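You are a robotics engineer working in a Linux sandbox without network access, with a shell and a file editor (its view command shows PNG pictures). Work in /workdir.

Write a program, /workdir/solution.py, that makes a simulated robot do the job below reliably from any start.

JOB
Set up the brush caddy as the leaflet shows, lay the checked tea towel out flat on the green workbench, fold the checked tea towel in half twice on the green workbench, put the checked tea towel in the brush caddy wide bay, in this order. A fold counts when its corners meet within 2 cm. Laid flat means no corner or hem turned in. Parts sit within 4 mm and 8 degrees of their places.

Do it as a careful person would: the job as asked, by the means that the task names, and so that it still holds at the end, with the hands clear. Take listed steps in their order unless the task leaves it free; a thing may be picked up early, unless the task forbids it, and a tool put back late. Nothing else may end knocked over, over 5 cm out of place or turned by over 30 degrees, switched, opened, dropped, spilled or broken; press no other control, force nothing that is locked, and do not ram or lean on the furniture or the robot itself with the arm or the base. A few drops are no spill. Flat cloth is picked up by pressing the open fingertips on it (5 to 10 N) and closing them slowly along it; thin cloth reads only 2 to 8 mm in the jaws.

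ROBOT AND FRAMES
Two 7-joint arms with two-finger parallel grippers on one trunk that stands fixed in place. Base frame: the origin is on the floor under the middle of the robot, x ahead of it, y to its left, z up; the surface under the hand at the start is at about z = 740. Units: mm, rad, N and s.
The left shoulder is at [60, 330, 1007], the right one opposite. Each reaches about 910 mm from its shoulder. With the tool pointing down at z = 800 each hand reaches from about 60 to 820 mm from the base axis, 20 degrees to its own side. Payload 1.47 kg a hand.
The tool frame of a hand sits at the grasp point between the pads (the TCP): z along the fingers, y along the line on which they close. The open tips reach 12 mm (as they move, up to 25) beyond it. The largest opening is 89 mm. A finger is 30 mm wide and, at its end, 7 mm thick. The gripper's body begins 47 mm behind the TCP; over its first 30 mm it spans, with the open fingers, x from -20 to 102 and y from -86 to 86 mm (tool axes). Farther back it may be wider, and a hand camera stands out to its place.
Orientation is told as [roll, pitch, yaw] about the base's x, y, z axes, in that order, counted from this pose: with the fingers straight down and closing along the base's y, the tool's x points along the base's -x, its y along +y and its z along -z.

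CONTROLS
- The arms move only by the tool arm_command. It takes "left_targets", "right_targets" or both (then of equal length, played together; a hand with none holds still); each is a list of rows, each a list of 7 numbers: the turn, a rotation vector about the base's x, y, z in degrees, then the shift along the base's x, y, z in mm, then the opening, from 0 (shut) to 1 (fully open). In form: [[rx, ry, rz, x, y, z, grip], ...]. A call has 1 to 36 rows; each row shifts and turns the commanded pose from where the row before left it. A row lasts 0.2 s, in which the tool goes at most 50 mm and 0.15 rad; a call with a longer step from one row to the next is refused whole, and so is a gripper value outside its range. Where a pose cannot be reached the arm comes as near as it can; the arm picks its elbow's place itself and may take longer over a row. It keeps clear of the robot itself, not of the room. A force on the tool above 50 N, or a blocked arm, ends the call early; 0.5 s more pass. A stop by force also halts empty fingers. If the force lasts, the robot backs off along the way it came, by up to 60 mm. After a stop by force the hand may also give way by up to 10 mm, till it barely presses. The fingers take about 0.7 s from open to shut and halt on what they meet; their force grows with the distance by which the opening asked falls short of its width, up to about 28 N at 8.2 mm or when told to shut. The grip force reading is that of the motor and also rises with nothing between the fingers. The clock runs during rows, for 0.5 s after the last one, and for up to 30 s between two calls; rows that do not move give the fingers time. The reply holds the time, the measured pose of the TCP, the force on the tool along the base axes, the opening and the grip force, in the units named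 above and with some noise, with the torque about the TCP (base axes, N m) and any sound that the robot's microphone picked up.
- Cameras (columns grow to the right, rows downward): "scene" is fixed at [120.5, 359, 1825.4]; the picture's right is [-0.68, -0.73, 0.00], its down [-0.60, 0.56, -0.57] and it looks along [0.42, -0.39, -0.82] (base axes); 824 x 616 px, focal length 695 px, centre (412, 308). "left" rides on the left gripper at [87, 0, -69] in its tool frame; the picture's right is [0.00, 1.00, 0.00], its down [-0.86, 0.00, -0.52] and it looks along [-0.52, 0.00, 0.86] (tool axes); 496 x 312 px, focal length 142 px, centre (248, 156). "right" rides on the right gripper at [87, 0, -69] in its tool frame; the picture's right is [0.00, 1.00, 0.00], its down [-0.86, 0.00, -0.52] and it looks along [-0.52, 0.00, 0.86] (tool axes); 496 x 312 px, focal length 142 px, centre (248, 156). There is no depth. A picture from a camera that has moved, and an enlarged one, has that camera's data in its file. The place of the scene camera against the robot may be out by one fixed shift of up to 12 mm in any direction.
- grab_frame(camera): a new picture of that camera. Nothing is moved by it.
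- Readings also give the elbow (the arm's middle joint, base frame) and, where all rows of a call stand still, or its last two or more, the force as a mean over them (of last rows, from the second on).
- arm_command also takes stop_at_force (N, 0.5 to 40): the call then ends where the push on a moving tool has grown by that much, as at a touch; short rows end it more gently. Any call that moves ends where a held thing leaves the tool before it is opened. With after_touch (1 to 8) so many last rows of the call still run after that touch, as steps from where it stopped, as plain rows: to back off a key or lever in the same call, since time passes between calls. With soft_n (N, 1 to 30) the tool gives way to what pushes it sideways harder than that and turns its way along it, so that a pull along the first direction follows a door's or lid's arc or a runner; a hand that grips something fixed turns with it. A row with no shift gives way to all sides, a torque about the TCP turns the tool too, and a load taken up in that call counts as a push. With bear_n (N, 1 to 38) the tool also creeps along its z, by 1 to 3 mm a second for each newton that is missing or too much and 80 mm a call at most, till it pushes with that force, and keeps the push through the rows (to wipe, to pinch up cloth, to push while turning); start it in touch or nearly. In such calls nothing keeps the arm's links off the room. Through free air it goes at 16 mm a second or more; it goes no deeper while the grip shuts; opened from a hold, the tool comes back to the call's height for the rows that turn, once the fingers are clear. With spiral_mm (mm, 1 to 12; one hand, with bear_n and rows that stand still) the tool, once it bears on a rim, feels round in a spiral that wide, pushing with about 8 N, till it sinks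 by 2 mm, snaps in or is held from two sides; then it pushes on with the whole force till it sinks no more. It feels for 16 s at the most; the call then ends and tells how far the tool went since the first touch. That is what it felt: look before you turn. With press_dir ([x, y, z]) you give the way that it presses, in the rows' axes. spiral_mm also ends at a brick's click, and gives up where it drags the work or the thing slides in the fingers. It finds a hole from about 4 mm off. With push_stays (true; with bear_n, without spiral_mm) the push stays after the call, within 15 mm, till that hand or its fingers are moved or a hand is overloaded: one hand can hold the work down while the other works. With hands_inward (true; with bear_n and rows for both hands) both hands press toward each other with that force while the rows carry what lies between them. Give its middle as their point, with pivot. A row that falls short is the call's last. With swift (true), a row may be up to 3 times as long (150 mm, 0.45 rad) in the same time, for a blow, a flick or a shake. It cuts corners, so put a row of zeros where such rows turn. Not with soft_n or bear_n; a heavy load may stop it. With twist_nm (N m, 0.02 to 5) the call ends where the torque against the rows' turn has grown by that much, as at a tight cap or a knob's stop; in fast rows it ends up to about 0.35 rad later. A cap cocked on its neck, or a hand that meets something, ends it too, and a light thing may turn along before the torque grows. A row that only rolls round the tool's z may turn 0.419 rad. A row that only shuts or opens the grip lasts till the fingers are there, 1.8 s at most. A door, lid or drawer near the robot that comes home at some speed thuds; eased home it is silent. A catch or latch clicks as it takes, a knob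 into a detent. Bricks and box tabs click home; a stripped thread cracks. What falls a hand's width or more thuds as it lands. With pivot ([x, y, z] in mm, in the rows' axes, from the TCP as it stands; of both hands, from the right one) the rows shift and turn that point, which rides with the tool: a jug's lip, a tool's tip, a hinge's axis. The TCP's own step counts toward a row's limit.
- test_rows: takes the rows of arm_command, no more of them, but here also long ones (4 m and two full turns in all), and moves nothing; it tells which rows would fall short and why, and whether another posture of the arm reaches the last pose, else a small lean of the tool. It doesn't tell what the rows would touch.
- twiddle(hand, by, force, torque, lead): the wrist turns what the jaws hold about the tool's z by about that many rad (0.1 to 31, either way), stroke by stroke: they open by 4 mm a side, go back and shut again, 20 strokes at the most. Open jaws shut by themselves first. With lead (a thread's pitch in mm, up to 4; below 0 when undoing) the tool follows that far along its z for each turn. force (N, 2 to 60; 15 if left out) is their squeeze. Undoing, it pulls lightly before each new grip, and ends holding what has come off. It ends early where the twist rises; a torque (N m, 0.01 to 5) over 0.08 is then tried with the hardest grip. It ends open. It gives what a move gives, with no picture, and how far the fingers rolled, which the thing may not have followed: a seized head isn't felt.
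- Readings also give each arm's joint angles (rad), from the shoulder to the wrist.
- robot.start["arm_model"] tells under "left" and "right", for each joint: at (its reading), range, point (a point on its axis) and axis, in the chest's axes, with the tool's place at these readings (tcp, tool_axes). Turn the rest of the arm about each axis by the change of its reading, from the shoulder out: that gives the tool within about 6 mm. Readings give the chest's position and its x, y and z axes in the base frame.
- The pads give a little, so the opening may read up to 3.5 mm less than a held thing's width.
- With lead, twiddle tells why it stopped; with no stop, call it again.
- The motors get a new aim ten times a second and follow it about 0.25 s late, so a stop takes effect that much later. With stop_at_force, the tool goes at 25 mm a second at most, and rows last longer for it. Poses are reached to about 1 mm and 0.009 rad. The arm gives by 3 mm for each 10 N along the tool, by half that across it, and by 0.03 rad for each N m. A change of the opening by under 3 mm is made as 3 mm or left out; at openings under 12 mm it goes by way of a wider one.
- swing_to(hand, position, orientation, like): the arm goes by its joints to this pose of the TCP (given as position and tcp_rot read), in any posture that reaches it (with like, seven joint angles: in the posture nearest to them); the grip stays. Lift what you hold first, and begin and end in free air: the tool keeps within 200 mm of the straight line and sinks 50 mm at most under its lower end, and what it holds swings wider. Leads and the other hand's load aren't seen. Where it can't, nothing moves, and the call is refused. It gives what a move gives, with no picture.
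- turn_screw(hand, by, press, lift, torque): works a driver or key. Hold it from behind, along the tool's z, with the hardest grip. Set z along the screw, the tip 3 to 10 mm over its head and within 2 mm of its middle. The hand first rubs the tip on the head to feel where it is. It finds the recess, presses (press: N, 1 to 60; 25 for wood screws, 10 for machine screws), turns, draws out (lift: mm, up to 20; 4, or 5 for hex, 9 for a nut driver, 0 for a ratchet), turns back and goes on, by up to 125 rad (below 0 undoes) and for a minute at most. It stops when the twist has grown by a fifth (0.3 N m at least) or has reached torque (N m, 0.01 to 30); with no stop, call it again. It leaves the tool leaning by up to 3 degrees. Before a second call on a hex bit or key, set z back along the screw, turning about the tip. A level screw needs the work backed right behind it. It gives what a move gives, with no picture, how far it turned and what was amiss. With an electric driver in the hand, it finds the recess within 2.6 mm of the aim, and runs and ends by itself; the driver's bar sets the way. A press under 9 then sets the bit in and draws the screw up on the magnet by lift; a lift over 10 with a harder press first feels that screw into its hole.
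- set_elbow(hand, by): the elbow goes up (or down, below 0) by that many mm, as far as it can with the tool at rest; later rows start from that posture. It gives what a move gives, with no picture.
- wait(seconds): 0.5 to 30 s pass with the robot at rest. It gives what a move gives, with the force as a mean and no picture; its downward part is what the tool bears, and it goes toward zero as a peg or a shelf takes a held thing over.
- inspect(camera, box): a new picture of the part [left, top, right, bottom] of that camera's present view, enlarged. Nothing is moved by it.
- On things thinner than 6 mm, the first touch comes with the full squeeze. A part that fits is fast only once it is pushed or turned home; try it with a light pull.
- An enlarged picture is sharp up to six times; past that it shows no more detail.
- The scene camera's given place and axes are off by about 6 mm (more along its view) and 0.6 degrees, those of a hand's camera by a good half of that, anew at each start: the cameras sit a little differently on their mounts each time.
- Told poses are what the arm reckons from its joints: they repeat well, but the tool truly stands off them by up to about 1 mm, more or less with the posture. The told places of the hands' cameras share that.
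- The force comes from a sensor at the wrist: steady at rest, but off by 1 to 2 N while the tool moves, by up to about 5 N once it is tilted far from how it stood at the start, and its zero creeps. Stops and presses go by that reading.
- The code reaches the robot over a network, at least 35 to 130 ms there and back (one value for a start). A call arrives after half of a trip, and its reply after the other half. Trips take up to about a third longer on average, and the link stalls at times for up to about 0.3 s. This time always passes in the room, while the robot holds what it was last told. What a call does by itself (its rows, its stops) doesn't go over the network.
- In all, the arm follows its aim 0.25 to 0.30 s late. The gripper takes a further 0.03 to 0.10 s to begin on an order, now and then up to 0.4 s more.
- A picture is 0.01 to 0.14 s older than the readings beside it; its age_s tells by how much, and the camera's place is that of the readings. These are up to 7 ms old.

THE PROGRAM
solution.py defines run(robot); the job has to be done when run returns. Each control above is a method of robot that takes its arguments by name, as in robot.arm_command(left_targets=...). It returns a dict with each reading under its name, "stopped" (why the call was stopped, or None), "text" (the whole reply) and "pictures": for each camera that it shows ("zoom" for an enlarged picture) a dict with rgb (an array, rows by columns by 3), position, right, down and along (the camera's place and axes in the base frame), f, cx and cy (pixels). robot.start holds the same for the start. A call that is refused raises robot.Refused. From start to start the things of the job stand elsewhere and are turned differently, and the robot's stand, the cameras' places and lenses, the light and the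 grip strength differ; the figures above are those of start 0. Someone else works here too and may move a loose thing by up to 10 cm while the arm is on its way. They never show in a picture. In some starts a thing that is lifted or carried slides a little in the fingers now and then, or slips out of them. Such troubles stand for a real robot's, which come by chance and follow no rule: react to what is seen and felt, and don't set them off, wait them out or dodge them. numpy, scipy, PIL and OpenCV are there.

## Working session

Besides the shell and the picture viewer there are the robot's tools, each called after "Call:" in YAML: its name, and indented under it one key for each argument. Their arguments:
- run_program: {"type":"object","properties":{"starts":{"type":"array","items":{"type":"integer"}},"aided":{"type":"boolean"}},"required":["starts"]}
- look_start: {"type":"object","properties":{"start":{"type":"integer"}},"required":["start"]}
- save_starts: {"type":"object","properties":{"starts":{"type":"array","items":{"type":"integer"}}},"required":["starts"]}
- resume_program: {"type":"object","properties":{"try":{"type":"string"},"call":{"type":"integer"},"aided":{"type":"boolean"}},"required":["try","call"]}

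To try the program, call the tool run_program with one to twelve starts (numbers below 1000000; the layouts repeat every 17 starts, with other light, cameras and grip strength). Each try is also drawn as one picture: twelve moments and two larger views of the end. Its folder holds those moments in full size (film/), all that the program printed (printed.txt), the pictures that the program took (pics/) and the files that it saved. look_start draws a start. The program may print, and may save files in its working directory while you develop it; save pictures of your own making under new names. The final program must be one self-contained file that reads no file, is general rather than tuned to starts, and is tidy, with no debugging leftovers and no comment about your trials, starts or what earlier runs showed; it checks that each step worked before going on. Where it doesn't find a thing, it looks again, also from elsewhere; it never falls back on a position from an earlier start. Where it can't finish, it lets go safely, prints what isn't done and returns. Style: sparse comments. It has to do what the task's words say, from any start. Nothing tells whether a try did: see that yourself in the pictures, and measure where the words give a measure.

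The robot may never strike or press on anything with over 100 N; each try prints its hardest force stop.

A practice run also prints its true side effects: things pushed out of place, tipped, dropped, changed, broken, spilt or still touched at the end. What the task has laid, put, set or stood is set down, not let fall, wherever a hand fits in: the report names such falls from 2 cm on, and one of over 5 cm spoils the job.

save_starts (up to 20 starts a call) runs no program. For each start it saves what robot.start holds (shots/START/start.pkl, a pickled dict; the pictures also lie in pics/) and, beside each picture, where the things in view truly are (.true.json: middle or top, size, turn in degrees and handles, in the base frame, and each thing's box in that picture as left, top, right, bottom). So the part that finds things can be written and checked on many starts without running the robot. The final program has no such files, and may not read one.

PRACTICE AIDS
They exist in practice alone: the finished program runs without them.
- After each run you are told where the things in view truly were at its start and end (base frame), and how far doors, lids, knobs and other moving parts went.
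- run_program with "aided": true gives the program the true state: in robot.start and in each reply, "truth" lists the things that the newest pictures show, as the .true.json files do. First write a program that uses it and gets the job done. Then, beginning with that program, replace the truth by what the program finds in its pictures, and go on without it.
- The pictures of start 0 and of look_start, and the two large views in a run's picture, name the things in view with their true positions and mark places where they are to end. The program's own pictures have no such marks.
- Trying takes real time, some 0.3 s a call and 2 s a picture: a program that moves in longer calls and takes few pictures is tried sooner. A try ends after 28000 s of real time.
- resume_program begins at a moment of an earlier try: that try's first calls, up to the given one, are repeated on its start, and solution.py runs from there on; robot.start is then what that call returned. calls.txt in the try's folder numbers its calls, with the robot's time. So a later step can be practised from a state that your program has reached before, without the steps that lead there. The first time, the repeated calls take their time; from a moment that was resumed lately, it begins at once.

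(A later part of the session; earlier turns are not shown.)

Call:
run_program:
  starts: [68,69,70,71,73,74,78,79,81,82,83,84]
  aided: true

```text
start 68: the program ran to its end; ended at 1327 s after 823 calls; force stops 0; side effects: none; picture: runs/088_start68/film.png
truly, at the start (base frame, mm): brush caddy middle [373.0, -60.0, 760.0], turned -93.0 degrees; caddy handle middle [628.0, -101.0, 791.0], turned -89.0 degrees; red tube middle [538.0, 24.0, 783.0], turned -89.0 degrees; red stencil brush middle [593.0, -25.0, 811.0], turned -89.0 degrees; paste stick middle [549.0, -78.0, 787.0], turned -89.0 degrees; yellow tube middle [539.0, -26.0, 783.0], turned -89.0 degrees; yellow stencil brush middle [591.0, 75.0, 811.0], turned -89.0 degrees; paste stick middle [573.0, -131.0, 787.0], turned -131.0 degrees; blue tube middle [695.0, 72.0, 754.0], turned -91.0 degrees; blue stencil brush middle [592.0, 25.0, 811.0], turned -89.0 degrees; paste stick middle [555.0, -242.0, 752.0], turned -175.0 degrees; checked tea towel middle [547.0, -355.0, 762.0], its own corners [[506.0, -242.0, 741.0], [490.0, -346.0, 741.0], [536.0, -460.0, 741.0], [560.0, -295.0, 748.0]], 20% lying open; green workbench top [648.0, -298.0, 740.0], turned -90.0 degrees; brush caddy wide bay top [376.0, -5.0, 748.0], turned -93.0 degrees; small yellow t-shirt middle [519.0, 437.0, 772.0], its own corners (two of the hem, then the upper outer ends) [[428.0, 407.0, 746.0], [515.0, 399.0, 742.0], [593.0, 366.0, 743.0], [487.0, 532.0, 741.0]], the middle of its top edge [608.0, 483.0, 747.0], 23% lying open; brush board middle [579.0, -50.0, 758.0], turned -89.0 degrees
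truly, at the end (base frame, mm): brush caddy middle [377.0, -61.0, 760.0], turned -93.0 degrees; caddy handle middle [374.0, -107.0, 793.0], turned 177.0 degrees; red tube middle [434.0, -140.0, 785.0], turned 47.0 degrees; red stencil brush middle [433.0, -142.0, 827.0], turned -74.0 degrees; paste stick middle [312.0, -182.0, 789.0], turned -119.0 degrees; yellow tube middle [374.0, -137.0, 785.0], turned -13.0 degrees; yellow stencil brush middle [373.0, -139.0, 827.0], turned -122.0 degrees; paste stick middle [373.0, -185.0, 789.0], turned 139.0 degrees; blue tube middle [314.0, -134.0, 785.0], turned 139.0 degrees; blue stencil brush middle [314.0, -132.0, 827.0], turned -134.0 degrees; paste stick middle [430.0, -190.0, 789.0], turned 20.0 degrees; checked tea towel middle [518.0, -451.0, 748.0], its own corners [[547.0, -252.0, 747.0], [596.0, -510.0, 759.0], [375.0, -598.0, 752.0], [563.0, -510.0, 741.0]], 35% lying open; green workbench top [648.0, -298.0, 740.0], turned -90.0 degrees; brush caddy wide bay top [380.0, -6.0, 748.0], turned -93.0 degrees; small yellow t-shirt middle [519.0, 437.0, 772.0], its own corners (two of the hem, then the upper outer ends) [[428.0, 407.0, 746.0], [515.0, 399.0, 742.0], [593.0, 366.0, 743.0], [487.0, 532.0, 741.0]], the middle of its top edge [608.0, 483.0, 747.0], 23% lying open
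Beginning again with the towel: the corners of the first fold do not meet.
Beginning again with the towel: the corners of the second fold do not meet.
Not done: the towel does not lie flat; the towel is not folded and put in the caddy.

start 69: the program ran to its end; ended at 903 s after 582 calls; force stops 0; side effects: none; picture: runs/088_start69/film.png
truly, at the start (base frame, mm): brush caddy middle [334.0, -55.0, 760.0], turned -93.0 degrees; caddy handle middle [581.0, -160.0, 791.0], turned -90.0 degrees; red tube middle [493.0, -33.0, 783.0], turned -90.0 degrees; red stencil brush middle [547.0, -83.0, 811.0], turned -90.0 degrees; paste stick middle [503.0, -136.0, 787.0], turned -90.0 degrees; yellow tube middle [493.0, -83.0, 783.0], turned -90.0 degrees; yellow stencil brush middle [547.0, 17.0, 811.0], turned -90.0 degrees; paste stick middle [547.0, -209.0, 787.0], turned -32.0 degrees; blue tube middle [627.0, 70.0, 754.0], turned -51.0 degrees; blue stencil brush middle [547.0, -33.0, 811.0], turned -90.0 degrees; paste stick middle [527.0, -301.0, 752.0], turned -179.0 degrees; checked tea towel middle [369.0, -456.0, 766.0], its own corners [[366.0, -346.0, 741.0], [330.0, -458.0, 742.0], [370.0, -567.0, 741.0], [374.0, -387.0, 781.0]], 18% lying open; green workbench top [598.0, -348.0, 740.0], turned -90.0 degrees; brush caddy wide bay top [337.0, 0.0, 748.0], turned -93.0 degrees; small yellow t-shirt middle [469.0, 387.0, 772.0], its own corners (two of the hem, then the upper outer ends) [[378.0, 357.0, 746.0], [465.0, 349.0, 742.0], [543.0, 316.0, 743.0], [437.0, 482.0, 741.0]], the middle of its top edge [558.0, 433.0, 747.0], 23% lying open; brush board middle [533.0, -108.0, 758.0], turned -90.0 degrees
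truly, at the end (base frame, mm): brush caddy middle [333.0, -53.0, 760.0], turned -93.0 degrees; caddy handle middle [331.0, -99.0, 793.0], turned 177.0 degrees; red tube middle [389.0, -133.0, 785.0], turned 44.0 degrees; red stencil brush middle [387.0, -133.0, 827.0], turned -91.0 degrees; paste stick middle [265.0, -174.0, 789.0], turned -121.0 degrees; yellow tube middle [329.0, -129.0, 785.0], turned -15.0 degrees; yellow stencil brush middle [329.0, -131.0, 827.0], turned -121.0 degrees; paste stick middle [386.0, -180.0, 789.0], turned -107.0 degrees; blue tube middle [269.0, -126.0, 785.0], turned -151.0 degrees; blue stencil brush middle [269.0, -125.0, 827.0], turned -105.0 degrees; paste stick middle [325.0, -178.0, 789.0], turned 2.0 degrees; checked tea towel middle [329.0, 3.0, 756.0], its own corners [[260.0, -68.0, 753.0], [262.0, -65.0, 751.0], [262.0, -75.0, 751.0], [271.0, -71.0, 755.0]], 22% lying open; green workbench top [598.0, -348.0, 740.0], turned -90.0 degrees; brush caddy wide bay top [336.0, 2.0, 748.0], turned -93.0 degrees; small yellow t-shirt middle [469.0, 387.0, 772.0], its own corners (two of the hem, then the upper outer ends) [[378.0, 357.0, 746.0], [465.0, 349.0, 742.0], [543.0, 316.0, 743.0], [437.0, 482.0, 741.0]], the middle of its top edge [558.0, 433.0, 747.0], 23% lying open

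start 70: the program ran to its end; ended at 1238 s after 784 calls; force stops 0; side effects: none; picture: runs/088_start70/film.png
truly, at the start (base frame, mm): brush caddy middle [332.0, -84.0, 760.0], turned -94.0 degrees; caddy handle middle [583.0, -126.0, 791.0], turned -88.0 degrees; red tube middle [491.0, -3.0, 783.0], turned -88.0 degrees; red stencil brush middle [546.0, -51.0, 811.0], turned -88.0 degrees; paste stick middle [515.0, -102.0, 787.0], turned -134.0 degrees; yellow tube middle [492.0, -53.0, 783.0], turned -88.0 degrees; yellow stencil brush middle [543.0, 49.0, 811.0], turned -88.0 degrees; paste stick middle [506.0, -157.0, 787.0], turned -88.0 degrees; blue tube middle [647.0, 35.0, 754.0], turned -89.0 degrees; blue stencil brush middle [545.0, -1.0, 811.0], turned -88.0 degrees; paste stick middle [473.0, -315.0, 781.0], turned -117.0 degrees; checked tea towel middle [397.0, -476.0, 761.0], its own corners [[375.0, -360.0, 741.0], [356.0, -478.0, 741.0], [386.0, -593.0, 741.0], [409.0, -405.0, 761.0]], 20% lying open; green workbench top [598.0, -348.0, 740.0], turned -90.0 degrees; brush caddy wide bay top [336.0, -29.0, 748.0], turned -94.0 degrees; brush board middle [533.0, -76.0, 758.0], turned -88.0 degrees; small yellow t-shirt middle [469.0, 387.0, 772.0], its own corners (two of the hem, then the upper outer ends) [[378.0, 357.0, 746.0], [465.0, 349.0, 742.0], [543.0, 316.0, 743.0], [437.0, 482.0, 741.0]], the middle of its top edge [558.0, 433.0, 747.0], 23% lying open
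truly, at the end (base frame, mm): brush caddy middle [329.0, -82.0, 760.0], turned -95.0 degrees; caddy handle middle [326.0, -129.0, 793.0], turned 175.0 degrees; red tube middle [383.0, -163.0, 785.0], turned 47.0 degrees; red stencil brush middle [384.0, -164.0, 827.0], turned -87.0 degrees; paste stick middle [258.0, -201.0, 789.0], turned -149.0 degrees; yellow tube middle [323.0, -158.0, 785.0], turned 1.0 degrees; yellow stencil brush middle [323.0, -159.0, 827.0], turned -118.0 degrees; paste stick middle [319.0, -207.0, 789.0], turned -118.0 degrees; blue tube middle [264.0, -154.0, 785.0], turned -78.0 degrees; blue stencil brush middle [263.0, -154.0, 827.0], turned -103.0 degrees; paste stick middle [379.0, -211.0, 789.0], turned 168.0 degrees; checked tea towel middle [406.0, -407.0, 743.0], its own corners [[279.0, -236.0, 745.0], [568.0, -284.0, 741.0], [539.0, -511.0, 758.0], [251.0, -526.0, 741.0]], 85% lying open; green workbench top [598.0, -348.0, 740.0], turned -90.0 degrees; brush caddy wide bay top [334.0, -28.0, 748.0], turned -95.0 degrees; small yellow t-shirt middle [469.0, 387.0, 772.0], its own corners (two of the hem, then the upper outer ends) [[378.0, 357.0, 746.0], [465.0, 349.0, 742.0], [543.0, 316.0, 743.0], [437.0, 482.0, 741.0]], the middle of its top edge [558.0, 433.0, 747.0], 23% lying open
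Looking again: the hand did not get to the towel.
Not done: the towel does not lie flat; the towel is not folded and put in the caddy.

start 71: the program ran to its end; ended at 843 s after 529 calls; force stops 0; side effects: none; picture: runs/088_start71/film.png
truly, at the start (base frame, mm): brush caddy middle [335.0, -114.0, 760.0], turned -89.0 degrees; caddy handle middle [578.0, -140.0, 791.0], turned -93.0 degrees; red tube middle [496.0, -10.0, 783.0], turned -93.0 degrees; red stencil brush middle [548.0, -62.0, 811.0], turned -93.0 degrees; paste stick middle [597.0, 36.0, 787.0], turned 62.0 degrees; yellow tube middle [494.0, -60.0, 783.0], turned -93.0 degrees; yellow stencil brush middle [552.0, 38.0, 811.0], turned -93.0 degrees; paste stick middle [533.0, -120.0, 787.0], turned 26.0 degrees; blue tube middle [533.0, -229.0, 783.0], turned 145.0 degrees; blue stencil brush middle [550.0, -12.0, 811.0], turned -93.0 degrees; paste stick middle [473.0, -302.0, 781.0], turned 68.0 degrees; checked tea towel middle [395.0, -482.0, 762.0], its own corners [[369.0, -366.0, 741.0], [351.0, -477.0, 741.0], [389.0, -580.0, 741.0], [406.0, -409.0, 747.0]], 18% lying open; green workbench top [598.0, -348.0, 740.0], turned -90.0 degrees; brush caddy wide bay top [334.0, -59.0, 748.0], turned -89.0 degrees; brush board middle [533.0, -86.0, 758.0], turned -93.0 degrees; small yellow t-shirt middle [469.0, 387.0, 772.0], its own corners (two of the hem, then the upper outer ends) [[378.0, 357.0, 746.0], [465.0, 349.0, 742.0], [543.0, 316.0, 743.0], [437.0, 482.0, 741.0]], the middle of its top edge [558.0, 433.0, 747.0], 23% lying open
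truly, at the end (base frame, mm): brush caddy middle [338.0, -112.0, 760.0], turned -88.0 degrees; caddy handle middle [341.0, -158.0, 793.0], turned -178.0 degrees; red tube middle [402.0, -186.0, 785.0], turned 43.0 degrees; red stencil brush middle [400.0, -186.0, 827.0], turned -77.0 degrees; paste stick middle [283.0, -240.0, 789.0], turned 18.0 degrees; yellow tube middle [342.0, -188.0, 785.0], turned -16.0 degrees; yellow stencil brush middle [342.0, -187.0, 827.0], turned -122.0 degrees; paste stick middle [344.0, -238.0, 789.0], turned -63.0 degrees; blue tube middle [281.0, -191.0, 785.0], turned 162.0 degrees; blue stencil brush middle [283.0, -190.0, 827.0], turned -106.0 degrees; paste stick middle [405.0, -236.0, 789.0], turned 8.0 degrees; checked tea towel middle [328.0, -61.0, 755.0], its own corners [[256.0, -140.0, 754.0], [266.0, -135.0, 756.0], [268.0, -136.0, 749.0], [254.0, -132.0, 749.0]], 24% lying open; green workbench top [598.0, -348.0, 740.0], turned -90.0 degrees; brush caddy wide bay top [336.0, -57.0, 748.0], turned -88.0 degrees; small yellow t-shirt middle [469.0, 387.0, 772.0], its own corners (two of the hem, then the upper outer ends) [[378.0, 357.0, 746.0], [465.0, 349.0, 742.0], [543.0, 316.0, 743.0], [437.0, 482.0, 741.0]], the middle of its top edge [558.0, 433.0, 747.0], 23% lying open

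start 73: the program ran to its end; ended at 924 s after 560 calls; force stops 0; side effects: none; picture: runs/088_start73/film.png
truly, at the start (base frame, mm): brush caddy middle [375.0, -221.0, 760.0], turned -86.0 degrees; caddy handle middle [631.0, -273.0, 791.0], turned -89.0 degrees; red tube middle [646.0, -4.0, 754.0], turned 152.0 degrees; red stencil brush middle [596.0, -197.0, 811.0], turned -89.0 degrees; paste stick middle [553.0, -250.0, 787.0], turned -89.0 degrees; yellow tube middle [542.0, -197.0, 783.0], turned -89.0 degrees; yellow stencil brush middle [595.0, -97.0, 811.0], turned -89.0 degrees; paste stick middle [598.0, -298.0, 787.0], turned 150.0 degrees; blue tube middle [541.0, -97.0, 783.0], turned -89.0 degrees; blue stencil brush middle [596.0, -147.0, 811.0], turned -89.0 degrees; paste stick middle [576.0, -416.0, 781.0], turned 14.0 degrees; checked tea towel middle [465.0, -587.0, 763.0], its own corners [[423.0, -467.0, 741.0], [415.0, -575.0, 741.0], [473.0, -690.0, 741.0], [453.0, -535.0, 774.0]], 19% lying open; green workbench top [648.0, -448.0, 740.0], turned -90.0 degrees; brush caddy wide bay top [371.0, -166.0, 748.0], turned -86.0 degrees; small yellow t-shirt middle [519.0, 287.0, 772.0], its own corners (two of the hem, then the upper outer ends) [[428.0, 257.0, 746.0], [515.0, 249.0, 742.0], [593.0, 216.0, 743.0], [487.0, 382.0, 741.0]], the middle of its top edge [608.0, 333.0, 747.0], 23% lying open; brush board middle [582.0, -222.0, 758.0], turned -89.0 degrees
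truly, at the end (base frame, mm): brush caddy middle [376.0, -219.0, 760.0], turned -86.0 degrees; caddy handle middle [380.0, -265.0, 793.0], turned -176.0 degrees; red tube middle [442.0, -291.0, 785.0], turned -8.0 degrees; red stencil brush middle [441.0, -291.0, 827.0], turned -104.0 degrees; paste stick middle [325.0, -348.0, 789.0], turned -164.0 degrees; yellow tube middle [381.0, -295.0, 785.0], turned 119.0 degrees; yellow stencil brush middle [380.0, -295.0, 827.0], turned -119.0 degrees; paste stick middle [445.0, -339.0, 789.0], turned 91.0 degrees; blue tube middle [322.0, -299.0, 785.0], turned 137.0 degrees; blue stencil brush middle [321.0, -298.0, 827.0], turned -104.0 degrees; paste stick middle [384.0, -343.0, 789.0], turned -46.0 degrees; checked tea towel middle [359.0, -166.0, 755.0], its own corners [[288.0, -238.0, 757.0], [300.0, -241.0, 756.0], [292.0, -248.0, 749.0], [290.0, -238.0, 755.0]], 24% lying open; green workbench top [648.0, -448.0, 740.0], turned -90.0 degrees; brush caddy wide bay top [373.0, -164.0, 748.0], turned -86.0 degrees; small yellow t-shirt middle [519.0, 287.0, 772.0], its own corners (two of the hem, then the upper outer ends) [[428.0, 257.0, 746.0], [515.0, 249.0, 742.0], [593.0, 216.0, 743.0], [487.0, 382.0, 741.0]], the middle of its top edge [608.0, 333.0, 747.0], 23% lying open

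start 74: the program ran to its end; ended at 923 s after 547 calls; force stops 0; side effects: none; picture: runs/088_start74/film.png
truly, at the start (base frame, mm): brush caddy middle [344.0, -123.0, 760.0], turned -94.0 degrees; caddy handle middle [595.0, -183.0, 791.0], turned -87.0 degrees; red tube middle [500.0, -61.0, 783.0], turned -87.0 degrees; red stencil brush middle [557.0, -108.0, 811.0], turned -87.0 degrees; paste stick middle [505.0, -157.0, 787.0], turned -67.0 degrees; yellow tube middle [503.0, -111.0, 783.0], turned -87.0 degrees; yellow stencil brush middle [551.0, -8.0, 811.0], turned -87.0 degrees; paste stick middle [588.0, -4.0, 787.0], turned 82.0 degrees; blue tube middle [497.0, -11.0, 783.0], turned -87.0 degrees; blue stencil brush middle [554.0, -58.0, 811.0], turned -87.0 degrees; paste stick middle [496.0, -329.0, 781.0], turned -145.0 degrees; checked tea towel middle [468.0, -423.0, 764.0], its own corners [[427.0, -321.0, 741.0], [417.0, -426.0, 741.0], [457.0, -519.0, 741.0], [458.0, -352.0, 766.0]], 18% lying open; green workbench top [598.0, -348.0, 740.0], turned -90.0 degrees; brush caddy wide bay top [347.0, -68.0, 748.0], turned -94.0 degrees; small yellow t-shirt middle [469.0, 387.0, 772.0], its own corners (two of the hem, then the upper outer ends) [[378.0, 357.0, 746.0], [465.0, 349.0, 742.0], [543.0, 316.0, 743.0], [437.0, 482.0, 741.0]], the middle of its top edge [558.0, 433.0, 747.0], 23% lying open; brush board middle [544.0, -133.0, 758.0], turned -87.0 degrees
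truly, at the end (base frame, mm): brush caddy middle [345.0, -124.0, 760.0], turned -94.0 degrees; caddy handle middle [342.0, -170.0, 793.0], turned 176.0 degrees; red tube middle [399.0, -204.0, 785.0], turned 48.0 degrees; red stencil brush middle [399.0, -205.0, 827.0], turned -102.0 degrees; paste stick middle [337.0, -250.0, 789.0], turned -158.0 degrees; yellow tube middle [340.0, -200.0, 785.0], turned -11.0 degrees; yellow stencil brush middle [339.0, -200.0, 827.0], turned -118.0 degrees; paste stick middle [275.0, -245.0, 789.0], turned 36.0 degrees; blue tube middle [280.0, -196.0, 785.0], turned -178.0 degrees; blue stencil brush middle [278.0, -194.0, 827.0], turned -102.0 degrees; paste stick middle [396.0, -253.0, 789.0], turned 140.0 degrees; checked tea towel middle [342.0, -67.0, 757.0], its own corners [[264.0, -126.0, 753.0], [274.0, -127.0, 754.0], [269.0, -138.0, 751.0], [264.0, -132.0, 751.0]], 22% lying open; green workbench top [598.0, -348.0, 740.0], turned -90.0 degrees; brush caddy wide bay top [349.0, -69.0, 748.0], turned -94.0 degrees; small yellow t-shirt middle [469.0, 387.0, 772.0], its own corners (two of the hem, then the upper outer ends) [[378.0, 357.0, 746.0], [465.0, 349.0, 742.0], [543.0, 316.0, 743.0], [437.0, 482.0, 741.0]], the middle of its top edge [558.0, 433.0, 747.0], 23% lying open

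start 78: the program ran to its end; ended at 1334 s after 781 calls; force stops 0; side effects: none; picture: runs/088_start78/film.png
truly, at the start (base frame, mm): brush caddy middle [330.0, -152.0, 760.0], turned -88.0 degrees; caddy handle middle [581.0, -210.0, 791.0], turned -90.0 degrees; red tube middle [540.0, -183.0, 783.0], turned -33.0 degrees; red stencil brush middle [547.0, -133.0, 811.0], turned -90.0 degrees; paste stick middle [586.0, -17.0, 787.0], turned 156.0 degrees; yellow tube middle [652.0, -35.0, 754.0], turned 95.0 degrees; yellow stencil brush middle [547.0, -33.0, 811.0], turned -90.0 degrees; paste stick middle [503.0, -238.0, 787.0], turned -90.0 degrees; blue tube middle [493.0, -33.0, 783.0], turned -90.0 degrees; blue stencil brush middle [547.0, -83.0, 811.0], turned -90.0 degrees; paste stick middle [517.0, -416.0, 781.0], turned 28.0 degrees; checked tea towel middle [475.0, -541.0, 763.0], its own corners [[434.0, -424.0, 741.0], [423.0, -546.0, 741.0], [454.0, -649.0, 743.0], [475.0, -495.0, 777.0]], 21% lying open; green workbench top [598.0, -398.0, 740.0], turned -90.0 degrees; brush caddy wide bay top [327.0, -97.0, 748.0], turned -88.0 degrees; small yellow t-shirt middle [469.0, 337.0, 772.0], its own corners (two of the hem, then the upper outer ends) [[378.0, 307.0, 746.0], [465.0, 299.0, 742.0], [543.0, 266.0, 743.0], [437.0, 432.0, 741.0]], the middle of its top edge [558.0, 383.0, 747.0], 23% lying open; brush board middle [533.0, -158.0, 758.0], turned -90.0 degrees
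truly, at the end (base frame, mm): brush caddy middle [328.0, -153.0, 760.0], turned -88.0 degrees; caddy handle middle [330.0, -199.0, 793.0], turned -178.0 degrees; red tube middle [390.0, -227.0, 785.0], turned 131.0 degrees; red stencil brush middle [390.0, -227.0, 827.0], turned -91.0 degrees; paste stick middle [271.0, -280.0, 789.0], turned 110.0 degrees; yellow tube middle [329.0, -229.0, 785.0], turned 119.0 degrees; yellow stencil brush middle [331.0, -229.0, 827.0], turned -121.0 degrees; paste stick middle [391.0, -277.0, 789.0], turned -166.0 degrees; blue tube middle [270.0, -231.0, 785.0], turned 13.0 degrees; blue stencil brush middle [271.0, -231.0, 827.0], turned -121.0 degrees; paste stick middle [332.0, -279.0, 789.0], turned -33.0 degrees; checked tea towel middle [326.0, -372.0, 750.0], its own corners [[222.0, -326.0, 750.0], [295.0, -465.0, 760.0], [267.0, -475.0, 742.0], [325.0, -363.0, 743.0]], 29% lying open; green workbench top [598.0, -398.0, 740.0], turned -90.0 degrees; brush caddy wide bay top [326.0, -98.0, 748.0], turned -88.0 degrees; small yellow t-shirt middle [469.0, 337.0, 772.0], its own corners (two of the hem, then the upper outer ends) [[378.0, 307.0, 746.0], [465.0, 299.0, 742.0], [543.0, 266.0, 743.0], [437.0, 432.0, 741.0]], the middle of its top edge [558.0, 383.0, 747.0], 23% lying open
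Beginning again with the towel: the corners of the second fold do not meet.
Not done: the towel does not lie flat; the towel is not folded and put in the caddy.

start 79: the program ran to its end; ended at 1189 s after 707 calls; force stops 0; side effects: none; picture: runs/088_start79/film.png
truly, at the start (base frame, mm): brush caddy middle [396.0, -109.0, 760.0], turned -88.0 degrees; caddy handle middle [634.0, -102.0, 791.0], turned -89.0 degrees; red tube middle [544.0, 23.0, 783.0], turned -89.0 degrees; red stencil brush middle [599.0, -26.0, 811.0], turned -89.0 degrees; paste stick middle [687.0, 77.0, 752.0], turned -89.0 degrees; yellow tube middle [598.0, -85.0, 783.0], turned -102.0 degrees; yellow stencil brush middle [598.0, 74.0, 811.0], turned -89.0 degrees; paste stick middle [565.0, -179.0, 787.0], turned 67.0 degrees; blue tube middle [638.0, 23.0, 783.0], turned 175.0 degrees; blue stencil brush middle [598.0, 24.0, 811.0], turned -89.0 degrees; paste stick middle [574.0, -300.0, 781.0], turned 4.0 degrees; checked tea towel middle [485.0, -482.0, 761.0], its own corners [[488.0, -373.0, 741.0], [442.0, -456.0, 741.0], [450.0, -579.0, 742.0], [487.0, -431.0, 774.0]], 20% lying open; green workbench top [648.0, -298.0, 740.0], turned -90.0 degrees; brush caddy wide bay top [393.0, -54.0, 748.0], turned -88.0 degrees; small yellow t-shirt middle [519.0, 437.0, 772.0], its own corners (two of the hem, then the upper outer ends) [[428.0, 407.0, 746.0], [515.0, 399.0, 742.0], [593.0, 366.0, 743.0], [487.0, 532.0, 741.0]], the middle of its top edge [608.0, 483.0, 747.0], 23% lying open; brush board middle [586.0, -51.0, 758.0], turned -89.0 degrees
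truly, at the end (base frame, mm): brush caddy middle [399.0, -109.0, 760.0], turned -87.0 degrees; caddy handle middle [401.0, -155.0, 793.0], turned -177.0 degrees; red tube middle [462.0, -181.0, 785.0], turned 123.0 degrees; red stencil brush middle [461.0, -181.0, 827.0], turned -88.0 degrees; paste stick middle [464.0, -229.0, 789.0], turned 108.0 degrees; yellow tube middle [403.0, -184.0, 785.0], turned 18.0 degrees; yellow stencil brush middle [404.0, -185.0, 827.0], turned -119.0 degrees; paste stick middle [404.0, -234.0, 789.0], turned -23.0 degrees; blue tube middle [343.0, -188.0, 785.0], turned 117.0 degrees; blue stencil brush middle [341.0, -186.0, 827.0], turned -134.0 degrees; paste stick middle [346.0, -239.0, 789.0], turned -71.0 degrees; checked tea towel middle [381.0, -58.0, 754.0], its own corners [[327.0, -136.0, 755.0], [308.0, -128.0, 756.0], [311.0, -141.0, 751.0], [320.0, -138.0, 749.0]], 24% lying open; green workbench top [648.0, -298.0, 740.0], turned -90.0 degrees; brush caddy wide bay top [395.0, -54.0, 748.0], turned -87.0 degrees; small yellow t-shirt middle [519.0, 437.0, 772.0], its own corners (two of the hem, then the upper outer ends) [[428.0, 407.0, 746.0], [515.0, 399.0, 742.0], [593.0, 366.0, 743.0], [487.0, 532.0, 741.0]], the middle of its top edge [608.0, 483.0, 747.0], 23% lying open
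Looking again: no paste stick is in sight and in reach.

start 81: the program ran to its end; ended at 1282 s after 783 calls; force stops 0; side effects: none; picture: runs/088_start81/film.png
truly, at the start (base frame, mm): brush caddy middle [430.0, -126.0, 760.0], turned 87.0 degrees; caddy handle middle [681.0, -160.0, 791.0], turned -90.0 degrees; red tube middle [593.0, -33.0, 783.0], turned -90.0 degrees; red stencil brush middle [647.0, -83.0, 811.0], turned -90.0 degrees; paste stick middle [576.0, -111.0, 787.0], turned -172.0 degrees; yellow tube middle [647.0, -231.0, 783.0], turned -91.0 degrees; yellow stencil brush middle [647.0, 17.0, 811.0], turned -90.0 degrees; paste stick middle [581.0, -224.0, 787.0], turned 119.0 degrees; blue tube middle [593.0, 17.0, 783.0], turned -90.0 degrees; blue stencil brush middle [647.0, -33.0, 811.0], turned -90.0 degrees; paste stick middle [603.0, -383.0, 781.0], turned 27.0 degrees; checked tea towel middle [566.0, -444.0, 762.0], its own corners [[559.0, -327.0, 741.0], [524.0, -436.0, 741.0], [550.0, -545.0, 741.0], [552.0, -392.0, 774.0]], 18% lying open; green workbench top [698.0, -348.0, 740.0], turned -90.0 degrees; brush caddy wide bay top [427.0, -181.0, 748.0], turned 87.0 degrees; brush board middle [633.0, -108.0, 758.0], turned -90.0 degrees; small yellow t-shirt middle [569.0, 387.0, 772.0], its own corners (two of the hem, then the upper outer ends) [[478.0, 357.0, 746.0], [565.0, 349.0, 742.0], [643.0, 316.0, 743.0], [537.0, 482.0, 741.0]], the middle of its top edge [658.0, 433.0, 747.0], 23% lying open
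truly, at the end (base frame, mm): brush caddy middle [431.0, -128.0, 760.0], turned 87.0 degrees; caddy handle middle [434.0, -82.0, 793.0], turned 177.0 degrees; red tube middle [375.0, -49.0, 785.0], turned 45.0 degrees; red stencil brush middle [373.0, -51.0, 827.0], turned -60.0 degrees; paste stick middle [377.0, -1.0, 789.0], turned -127.0 degrees; yellow tube middle [435.0, -52.0, 785.0], turned -62.0 degrees; yellow stencil brush middle [434.0, -50.0, 827.0], turned -105.0 degrees; paste stick middle [496.0, -6.0, 789.0], turned 164.0 degrees; blue tube middle [495.0, -55.0, 785.0], turned 179.0 degrees; blue stencil brush middle [494.0, -55.0, 827.0], turned -75.0 degrees; paste stick middle [438.0, -4.0, 789.0], turned 102.0 degrees; checked tea towel middle [493.0, -381.0, 745.0], its own corners [[356.0, -530.0, 741.0], [611.0, -509.0, 742.0], [595.0, -226.0, 747.0], [362.0, -281.0, 741.0]], 66% lying open; green workbench top [698.0, -348.0, 740.0], turned -90.0 degrees; brush caddy wide bay top [429.0, -183.0, 748.0], turned 87.0 degrees; small yellow t-shirt middle [569.0, 387.0, 772.0], its own corners (two of the hem, then the upper outer ends) [[478.0, 357.0, 746.0], [565.0, 349.0, 742.0], [643.0, 316.0, 743.0], [537.0, 482.0, 741.0]], the middle of its top edge [658.0, 433.0, 747.0], 23% lying open
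Beginning again with the towel: the hands did not get to their places.
Not done: the towel does not lie flat; the towel is not folded and put in the caddy.

start 82: the program ran to its end; ended at 1347 s after 828 calls; force stops 0; side effects: none; picture: runs/088_start82/film.png
truly, at the start (base frame, mm): brush caddy middle [431.0, -206.0, 760.0], turned -87.0 degrees; caddy handle middle [689.0, -199.0, 791.0], turned -91.0 degrees; red tube middle [603.0, -70.0, 783.0], turned -91.0 degrees; red stencil brush middle [656.0, -121.0, 811.0], turned -91.0 degrees; paste stick middle [651.0, -292.0, 787.0], turned -180.0 degrees; yellow tube middle [602.0, -120.0, 783.0], turned -91.0 degrees; yellow stencil brush middle [658.0, -21.0, 811.0], turned -91.0 degrees; paste stick middle [610.0, -225.0, 787.0], turned -91.0 degrees; blue tube middle [604.0, -20.0, 783.0], turned -91.0 degrees; blue stencil brush middle [657.0, -71.0, 811.0], turned -91.0 degrees; paste stick middle [610.0, -337.0, 752.0], turned -175.0 degrees; checked tea towel middle [594.0, -505.0, 760.0], its own corners [[564.0, -395.0, 741.0], [547.0, -505.0, 741.0], [591.0, -603.0, 741.0], [581.0, -440.0, 764.0]], 19% lying open; green workbench top [698.0, -398.0, 740.0], turned -90.0 degrees; brush caddy wide bay top [428.0, -151.0, 748.0], turned -87.0 degrees; small yellow t-shirt middle [569.0, 337.0, 772.0], its own corners (two of the hem, then the upper outer ends) [[478.0, 307.0, 746.0], [565.0, 299.0, 742.0], [643.0, 266.0, 743.0], [537.0, 432.0, 741.0]], the middle of its top edge [658.0, 383.0, 747.0], 23% lying open; brush board middle [642.0, -146.0, 758.0], turned -91.0 degrees
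truly, at the end (base frame, mm): brush caddy middle [430.0, -206.0, 760.0], turned -87.0 degrees; caddy handle middle [432.0, -252.0, 793.0], turned -177.0 degrees; red tube middle [494.0, -279.0, 785.0], turned 89.0 degrees; red stencil brush middle [493.0, -278.0, 827.0], turned -106.0 degrees; paste stick middle [438.0, -330.0, 789.0], turned 105.0 degrees; yellow tube middle [434.0, -282.0, 785.0], turned 30.0 degrees; yellow stencil brush middle [434.0, -283.0, 827.0], turned -120.0 degrees; paste stick middle [376.0, -334.0, 789.0], turned 179.0 degrees; blue tube middle [375.0, -285.0, 785.0], turned 69.0 degrees; blue stencil brush middle [374.0, -286.0, 827.0], turned -91.0 degrees; paste stick middle [495.0, -326.0, 789.0], turned -48.0 degrees; checked tea towel middle [523.0, -402.0, 749.0], its own corners [[378.0, -365.0, 741.0], [369.0, -508.0, 749.0], [673.0, -529.0, 743.0], [576.0, -290.0, 747.0]], 60% lying open; green workbench top [698.0, -398.0, 740.0], turned -90.0 degrees; brush caddy wide bay top [427.0, -151.0, 748.0], turned -87.0 degrees; small yellow t-shirt middle [569.0, 337.0, 772.0], its own corners (two of the hem, then the upper outer ends) [[478.0, 307.0, 746.0], [565.0, 299.0, 742.0], [643.0, 266.0, 743.0], [537.0, 432.0, 741.0]], the middle of its top edge [658.0, 383.0, 747.0], 23% lying open
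Looking again: the blue tube slipped out.
Looking again: the paste stick slipped out.
Not done: the towel does not lie flat; the towel is not folded and put in the caddy.

start 83: the program ran to its end; ended at 981 s after 601 calls; force stops 0; side effects: none; picture: runs/088_start83/film.png
truly, at the start (base frame, mm): brush caddy middle [335.0, -107.0, 760.0], turned -85.0 degrees; caddy handle middle [581.0, -210.0, 791.0], turned -90.0 degrees; red tube middle [493.0, -83.0, 783.0], turned -90.0 degrees; red stencil brush middle [547.0, -133.0, 811.0], turned -90.0 degrees; paste stick middle [503.0, -186.0, 787.0], turned -90.0 degrees; yellow tube middle [493.0, -133.0, 783.0], turned -90.0 degrees; yellow stencil brush middle [547.0, -33.0, 811.0], turned -90.0 degrees; paste stick middle [526.0, -267.0, 787.0], turned -132.0 degrees; blue tube middle [493.0, -33.0, 783.0], turned -90.0 degrees; blue stencil brush middle [547.0, -83.0, 811.0], turned -90.0 degrees; paste stick middle [491.0, -461.0, 781.0], turned -45.0 degrees; checked tea towel middle [427.0, -458.0, 767.0], its own corners [[428.0, -340.0, 741.0], [414.0, -465.0, 741.0], [470.0, -546.0, 741.0], [354.0, -422.0, 743.0]], 19% lying open; green workbench top [598.0, -398.0, 740.0], turned -90.0 degrees; brush caddy wide bay top [330.0, -53.0, 748.0], turned -85.0 degrees; brush board middle [533.0, -158.0, 758.0], turned -90.0 degrees; small yellow t-shirt middle [469.0, 337.0, 772.0], its own corners (two of the hem, then the upper outer ends) [[378.0, 307.0, 746.0], [465.0, 299.0, 742.0], [543.0, 266.0, 743.0], [437.0, 432.0, 741.0]], the middle of its top edge [558.0, 383.0, 747.0], 23% lying open
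truly, at the end (base frame, mm): brush caddy middle [334.0, -105.0, 760.0], turned -85.0 degrees; caddy handle middle [339.0, -150.0, 793.0], turned -175.0 degrees; red tube middle [400.0, -175.0, 785.0], turned 46.0 degrees; red stencil brush middle [401.0, -174.0, 827.0], turned -75.0 degrees; paste stick middle [284.0, -235.0, 789.0], turned -164.0 degrees; yellow tube middle [341.0, -180.0, 785.0], turned -14.0 degrees; yellow stencil brush middle [340.0, -180.0, 827.0], turned -119.0 degrees; paste stick middle [346.0, -228.0, 789.0], turned 138.0 degrees; blue tube middle [282.0, -186.0, 785.0], turned 180.0 degrees; blue stencil brush middle [280.0, -185.0, 827.0], turned -105.0 degrees; paste stick middle [406.0, -222.0, 789.0], turned -89.0 degrees; checked tea towel middle [325.0, -49.0, 756.0], its own corners [[257.0, -121.0, 759.0], [259.0, -120.0, 757.0], [265.0, -131.0, 749.0], [272.0, -107.0, 776.0]], 23% lying open; green workbench top [598.0, -398.0, 740.0], turned -90.0 degrees; brush caddy wide bay top [329.0, -50.0, 748.0], turned -85.0 degrees; small yellow t-shirt middle [469.0, 337.0, 772.0], its own corners (two of the hem, then the upper outer ends) [[378.0, 307.0, 746.0], [465.0, 299.0, 742.0], [543.0, 266.0, 743.0], [437.0, 432.0, 741.0]], the middle of its top edge [558.0, 383.0, 747.0], 23% lying open
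Looking again: the handle slipped out.

start 84: the program ran to its end; ended at 1381 s after 821 calls; force stops 0; side effects: none; picture: runs/088_start84/film.png
truly, at the start (base frame, mm): brush caddy middle [341.0, -121.0, 760.0], turned -89.0 degrees; caddy handle middle [581.0, -144.0, 791.0], turned -92.0 degrees; red tube middle [652.0, 26.0, 754.0], turned 89.0 degrees; red stencil brush middle [549.0, -66.0, 811.0], turned -92.0 degrees; paste stick middle [520.0, -127.0, 787.0], turned 13.0 degrees; yellow tube middle [495.0, -64.0, 783.0], turned -92.0 degrees; yellow stencil brush middle [552.0, 34.0, 811.0], turned -92.0 degrees; paste stick middle [541.0, -177.0, 787.0], turned -28.0 degrees; blue tube middle [498.0, 36.0, 783.0], turned -92.0 degrees; blue stencil brush middle [551.0, -16.0, 811.0], turned -92.0 degrees; paste stick middle [514.0, -299.0, 781.0], turned -174.0 degrees; checked tea towel middle [431.0, -452.0, 764.0], its own corners [[402.0, -338.0, 741.0], [380.0, -446.0, 741.0], [416.0, -550.0, 741.0], [407.0, -407.0, 778.0]], 19% lying open; green workbench top [598.0, -348.0, 740.0], turned -90.0 degrees; brush caddy wide bay top [340.0, -66.0, 748.0], turned -89.0 degrees; brush board middle [534.0, -90.0, 758.0], turned -92.0 degrees; small yellow t-shirt middle [469.0, 387.0, 772.0], its own corners (two of the hem, then the upper outer ends) [[378.0, 357.0, 746.0], [465.0, 349.0, 742.0], [543.0, 316.0, 743.0], [437.0, 482.0, 741.0]], the middle of its top edge [558.0, 433.0, 747.0], 23% lying open
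truly, at the end (base frame, mm): brush caddy middle [340.0, -124.0, 760.0], turned -90.0 degrees; caddy handle middle [341.0, -170.0, 793.0], turned -180.0 degrees; red tube middle [401.0, -199.0, 785.0], turned -29.0 degrees; red stencil brush middle [399.0, -200.0, 827.0], turned -93.0 degrees; paste stick middle [281.0, -248.0, 789.0], turned -18.0 degrees; yellow tube middle [341.0, -200.0, 785.0], turned 28.0 degrees; yellow stencil brush middle [341.0, -200.0, 827.0], turned -122.0 degrees; paste stick middle [400.0, -249.0, 789.0], turned -88.0 degrees; blue tube middle [281.0, -201.0, 785.0], turned 28.0 degrees; blue stencil brush middle [281.0, -201.0, 827.0], turned -107.0 degrees; paste stick middle [342.0, -250.0, 789.0], turned 111.0 degrees; checked tea towel middle [515.0, -457.0, 748.0], its own corners [[550.0, -251.0, 744.0], [528.0, -507.0, 741.0], [372.0, -604.0, 749.0], [588.0, -527.0, 741.0]], 34% lying open; green workbench top [598.0, -348.0, 740.0], turned -90.0 degrees; brush caddy wide bay top [340.0, -69.0, 748.0], turned -90.0 degrees; small yellow t-shirt middle [469.0, 387.0, 772.0], its own corners (two of the hem, then the upper outer ends) [[378.0, 357.0, 746.0], [465.0, 349.0, 742.0], [543.0, 316.0, 743.0], [437.0, 482.0, 741.0]], the middle of its top edge [558.0, 433.0, 747.0], 23% lying open
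Not done: the towel does not lie flat; the towel is not folded and put in the caddy.
```

```bash
cd /workdir; for s in 68 69 70 71 73 74 78 79 81 82 83 84; do echo "== $s: $(grep -E '^(MARK|TROUBLE|FORCED|FOUR)' runs/088_start$s/log.txt | awk '/^FOUR/{printf "%s ", $2} /^MARK/{printf "%s ", $2} /^TROUBLE/{printf "[%s] ", substr($0,9,40)} /^FORCED/{printf "FORCED "}')"; grep -E '^(SAY|JUDGE|BAY)' runs/088_start$s/log.txt | grep -v 'SAY spin' | cut -c1-130; done
```

```text
== 68: 0.2 draw 0.46 tri open 0.81 far 0.86 near 0.97 far 0.98 fold1 spin [the corners of the first fold do not mee] 0.53 pull 0.36 tri 0.58 turn 0.56 turn 0.59 rehang 0.88 far 0.87 near 1.0 fold1 spin fold2 [the corners of the second fold do not me] 0.29 pull 0.4 tri open 0.34 [the towel does not lie flat] 
SAY flat [320.0, 299.0] [275.0, 319.0, 304.0, 310.0] 0.97 [280, 421, 311, 314, 431, 299] [1, 9, 5, 1]
SAY fold1 [330.0, 164.0] [162.0, 325.0, 144.0, 321.0] 0.53 [26, 304, 317, 312, 325, 13] [12, 10, 8, 5]
SAY flat [322.0, 297.0] [292.0, 318.0, 296.0, 318.0] 1.0 [291, 430, 311, 314, 426, 293] [7, 1, 1, 9]
SAY fold1 [322.0, 152.0] [149.0, 321.0, 148.0, 319.0] 0.51 [6, 317, 315, 313, 311, 5] [1, 5, 5, 1]
SAY fold2 [177.0, 172.0] [165.0, 178.0, 170.0, 146.0] 0.29 [25, 46, 35, 23, 12, 12] [4, 1, 6, 1]
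JUDGE 26.45 8.49 2.81 -5.92
== 69: 0.17 draw 0.38 tri open 0.72 far 0.78 near 0.96 near 0.98 fold1 spin fold2 restore stow 
SAY flat [321.0, 297.0] [315.0, 297.0, 305.0, 291.0] 0.98 [287, 433, 314, 308, 420, 298] [11, 2, 1, 1]
SAY fold1 [302.0, 161.0] [156.0, 300.0, 158.0, 294.0] 0.51 [293, 302, 5, 9, 288, 297] [1, 1, 3, 3]
SAY fold2 [162.0, 158.0] [146.0, 160.0, 161.0, 155.0] 0.27 [5, 11, 15, 8, 12, 6] [4, 3, 4, 8]
JUDGE -0.03 9.92 -4.96 -4.73
SAY before [163.0, 157.0] [147.0, 160.0, 161.0, 155.0] 0.27 [5, 11, 15, 8, 12, 6] [4, 3, 4, 8]
SAY stowed [164.0, 145.0] [116.0, 169.0, 131.0, 149.0] 0.22 [4, 8, 12, 10, 12, 11] [13, 11, 11, 15]
BAY [-84.0, -75.9] [80.9, 70.7] 0.22
== 70: 0.2 draw 0.36 tri open 0.73 far 0.76 near 0.78 turn 0.77 turn 0.76 turn 0.79 draw 0.61 turn 0.62 turn 0.64 turn 0.64 draw 0.56 turn 0.57 rehang 0.73 far 0.87 near 0.88 turn 0.72 turn 0.76 rehang 0.83 far [the hand did not get to the towel] 0.83 turn 0.86 [the towel does not lie flat] 
== 71: 0.18 draw 0.34 tri open 0.89 far 0.94 near 1.0 fold1 spin fold2 restore stow 
SAY flat [321.0, 298.0] [297.0, 320.0, 288.0, 317.0] 0.99 [297, 432, 312, 318, 427, 288] [1, 1, 3, 1]
SAY fold1 [322.0, 152.0] [149.0, 319.0, 149.0, 319.0] 0.5 [3, 319, 316, 317, 314, 4] [1, 3, 10, 8]
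SAY fold2 [166.0, 154.0] [158.0, 153.0, 167.0, 148.0] 0.26 [5, 9, 14, 8, 15, 21] [3, 5, 1, 1]
JUDGE 1.41 4.82 -4.08 -3.3
SAY before [166.0, 155.0] [157.0, 153.0, 167.0, 149.0] 0.26 [5, 9, 14, 8, 15, 21] [3, 5, 1, 1]
SAY stowed [163.0, 152.0] [147.0, 154.0, 149.0, 145.0] 0.24 [11, 14, 10, 7, 14, 15] [14, 16, 9, 9]
BAY [-72.5, -91.0] [81.2, 73.4] 0.24
== 73: 0.19 draw 0.31 draw 0.45 tri open 0.84 far 0.89 near 0.98 far 0.99 fold1 spin fold2 restore stow 
SAY flat [318.0, 298.0] [290.0, 313.0, 297.0, 314.0] 0.99 [292, 435, 316, 317, 429, 294] [1, 1, 4, 9]
SAY fold1 [324.0, 151.0] [148.0, 322.0, 149.0, 316.0] 0.52 [6, 322, 318, 317, 313, 10] [1, 2, 10, 1]
SAY fold2 [167.0, 153.0] [157.0, 153.0, 169.0, 147.0] 0.26 [9, 10, 5, 6, 11, 10] [7, 7, 1, 5]
JUDGE 0.62 6.36 -5.26 -4.84
SAY before [167.0, 152.0] [158.0, 153.0, 168.0, 147.0] 0.26 [9, 12, 6, 7, 12, 11] [8, 8, 1, 5]
SAY stowed [163.0, 158.0] [126.0, 161.0, 155.0, 147.0] 0.24 [12, 13, 3, 13, 10, 12] [17, 16, 9, 15]
BAY [-80.1, -93.3] [78.7, 70.3] 0.24
== 74: 0.18 draw 0.27 tri open 0.74 far 0.9 near 1.0 fold1 spin fold2 restore stow 
SAY flat [320.0, 297.0] [292.0, 319.0, 296.0, 312.0] 0.99 [298, 433, 314, 317, 432, 295] [1, 1, 1, 1]
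SAY fold1 [321.0, 152.0] [147.0, 320.0, 149.0, 318.0] 0.52 [4, 319, 318, 316, 315, 1] [1, 3, 2, 1]
SAY fold2 [166.0, 160.0] [157.0, 160.0, 169.0, 146.0] 0.27 [14, 15, 7, 11, 14, 9] [5, 6, 3, 3]
JUDGE 8.96 8.61 -4.15 -5.28
SAY before [166.0, 159.0] [157.0, 160.0, 169.0, 147.0] 0.27 [14, 15, 7, 11, 14, 9] [5, 6, 3, 3]
SAY stowed [160.0, 153.0] [115.0, 158.0, 145.0, 154.0] 0.22 [10, 13, 6, 12, 12, 8] [13, 14, 11, 11]
BAY [-85.9, -81.6] [74.1, 72.2] 0.22
== 78: 0.22 draw 0.33 draw 0.46 tri open 0.44 draw 0.45 tri open 0.47 draw 0.49 tri open 0.36 draw 0.41 tri open 0.74 far 0.86 near 1.0 fold1 spin fold2 [the corners of the second fold do not me] 0.33 [the towel does not lie flat] 
SAY flat [324.0, 296.0] [296.0, 319.0, 290.0, 313.0] 0.98 [285, 433, 315, 306, 412, 290] [1, 19, 2, 1]
SAY fold1 [323.0, 152.0] [148.0, 320.0, 148.0, 318.0] 0.51 [22, 318, 315, 301, 298, 4] [8, 21, 9, 8]
SAY fold2 [240.0, 175.0] [213.0, 235.0, 147.0, 146.0] 0.32 [200, 199, 133, 34, 113, 130] [10, 20, 2, 2]
JUDGE 83.56 -14.16 51.66 -5.27
== 79: [no paste stick is in sight and in reach] 0.21 draw 0.22 draw 0.3 tri open 0.6 turn 0.63 rehang 0.85 far 0.93 near 0.98 far 0.96 near 0.97 near 0.99 fold1 spin fold2 restore stow 
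SAY flat [322.0, 296.0] [289.0, 315.0, 293.0, 315.0] 0.99 [295, 437, 317, 316, 429, 297] [1, 5, 1, 3]
SAY fold1 [321.0, 151.0] [147.0, 320.0, 147.0, 315.0] 0.51 [4, 321, 318, 318, 315, 4] [4, 1, 4, 7]
SAY fold2 [164.0, 159.0] [158.0, 162.0, 165.0, 143.0] 0.27 [6, 13, 12, 18, 17, 3] [8, 7, 2, 1]
JUDGE 11.57 4.37 -2.14 -6.85
SAY before [164.0, 159.0] [158.0, 162.0, 164.0, 144.0] 0.27 [6, 13, 12, 18, 17, 3] [8, 7, 2, 1]
SAY stowed [166.0, 154.0] [142.0, 156.0, 156.0, 148.0] 0.24 [21, 17, 9, 14, 17, 10] [15, 16, 11, 9]
BAY [-78.7, -94.0] [82.9, 72.1] 0.25
== 81: 0.19 draw 0.22 draw 0.33 tri open 0.71 turn 0.79 turn 0.79 rehang 0.89 far 0.92 near 1.0 fold1 [the hands did not get to their places] 0.33 pull 0.38 draw 0.36 draw 0.33 tri 0.63 turn 0.59 turn 0.67 rehang 0.85 far 0.87 near 0.96 turn 0.86 rehang 0.82 [the towel does not lie flat] 
SAY flat [322.0, 296.0] [293.0, 321.0, 295.0, 313.0] 0.99 [290, 426, 318, 309, 427, 289] [1, 1, 1, 1]
== 82: [the blue tube slipped out] [the paste stick slipped out] 0.2 draw 0.3 draw 0.49 tri open 0.44 draw 0.43 draw 0.46 tri open 0.77 far 0.9 near 0.99 turn 0.87 rehang 0.83 far 0.91 near 0.98 turn 0.88 turn 0.85 rehang 0.81 far 0.87 near 0.93 far 0.95 far 0.94 [the towel does not lie flat] 
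== 83: [the handle slipped out] 0.19 draw 0.27 tri open 0.76 far 0.79 near 0.94 far 0.98 fold1 spin fold2 restore stow 
SAY flat [317.0, 300.0] [300.0, 293.0, 318.0, 295.0] 0.97 [294, 424, 293, 313, 411, 283] [1, 9, 5, 23]
SAY fold1 [300.0, 163.0] [158.0, 300.0, 159.0, 295.0] 0.51 [298, 296, 29, 9, 284, 282] [4, 1, 10, 27]
SAY fold2 [160.0, 157.0] [147.0, 159.0, 158.0, 157.0] 0.26 [3, 13, 21, 10, 21, 28] [12, 10, 1, 27]
JUDGE -2.66 7.1 -3.51 -4.85
SAY before [160.0, 158.0] [147.0, 159.0, 158.0, 157.0] 0.26 [3, 13, 21, 10, 21, 28] [12, 10, 1, 27]
SAY stowed [169.0, 152.0] [120.0, 171.0, 140.0, 150.0] 0.23 [3, 16, 27, 15, 26, 37] [19, 17, 9, 36]
BAY [-93.9, -80.3] [76.5, 73.1] 0.22
== 84: 0.19 draw 0.33 tri open 0.4 draw 0.46 tri open 0.35 draw 0.4 tri open 0.32 draw 0.38 tri open 0.34 draw 0.39 tri open 0.33 draw 0.37 tri open 0.34 [the towel does not lie flat] 
```

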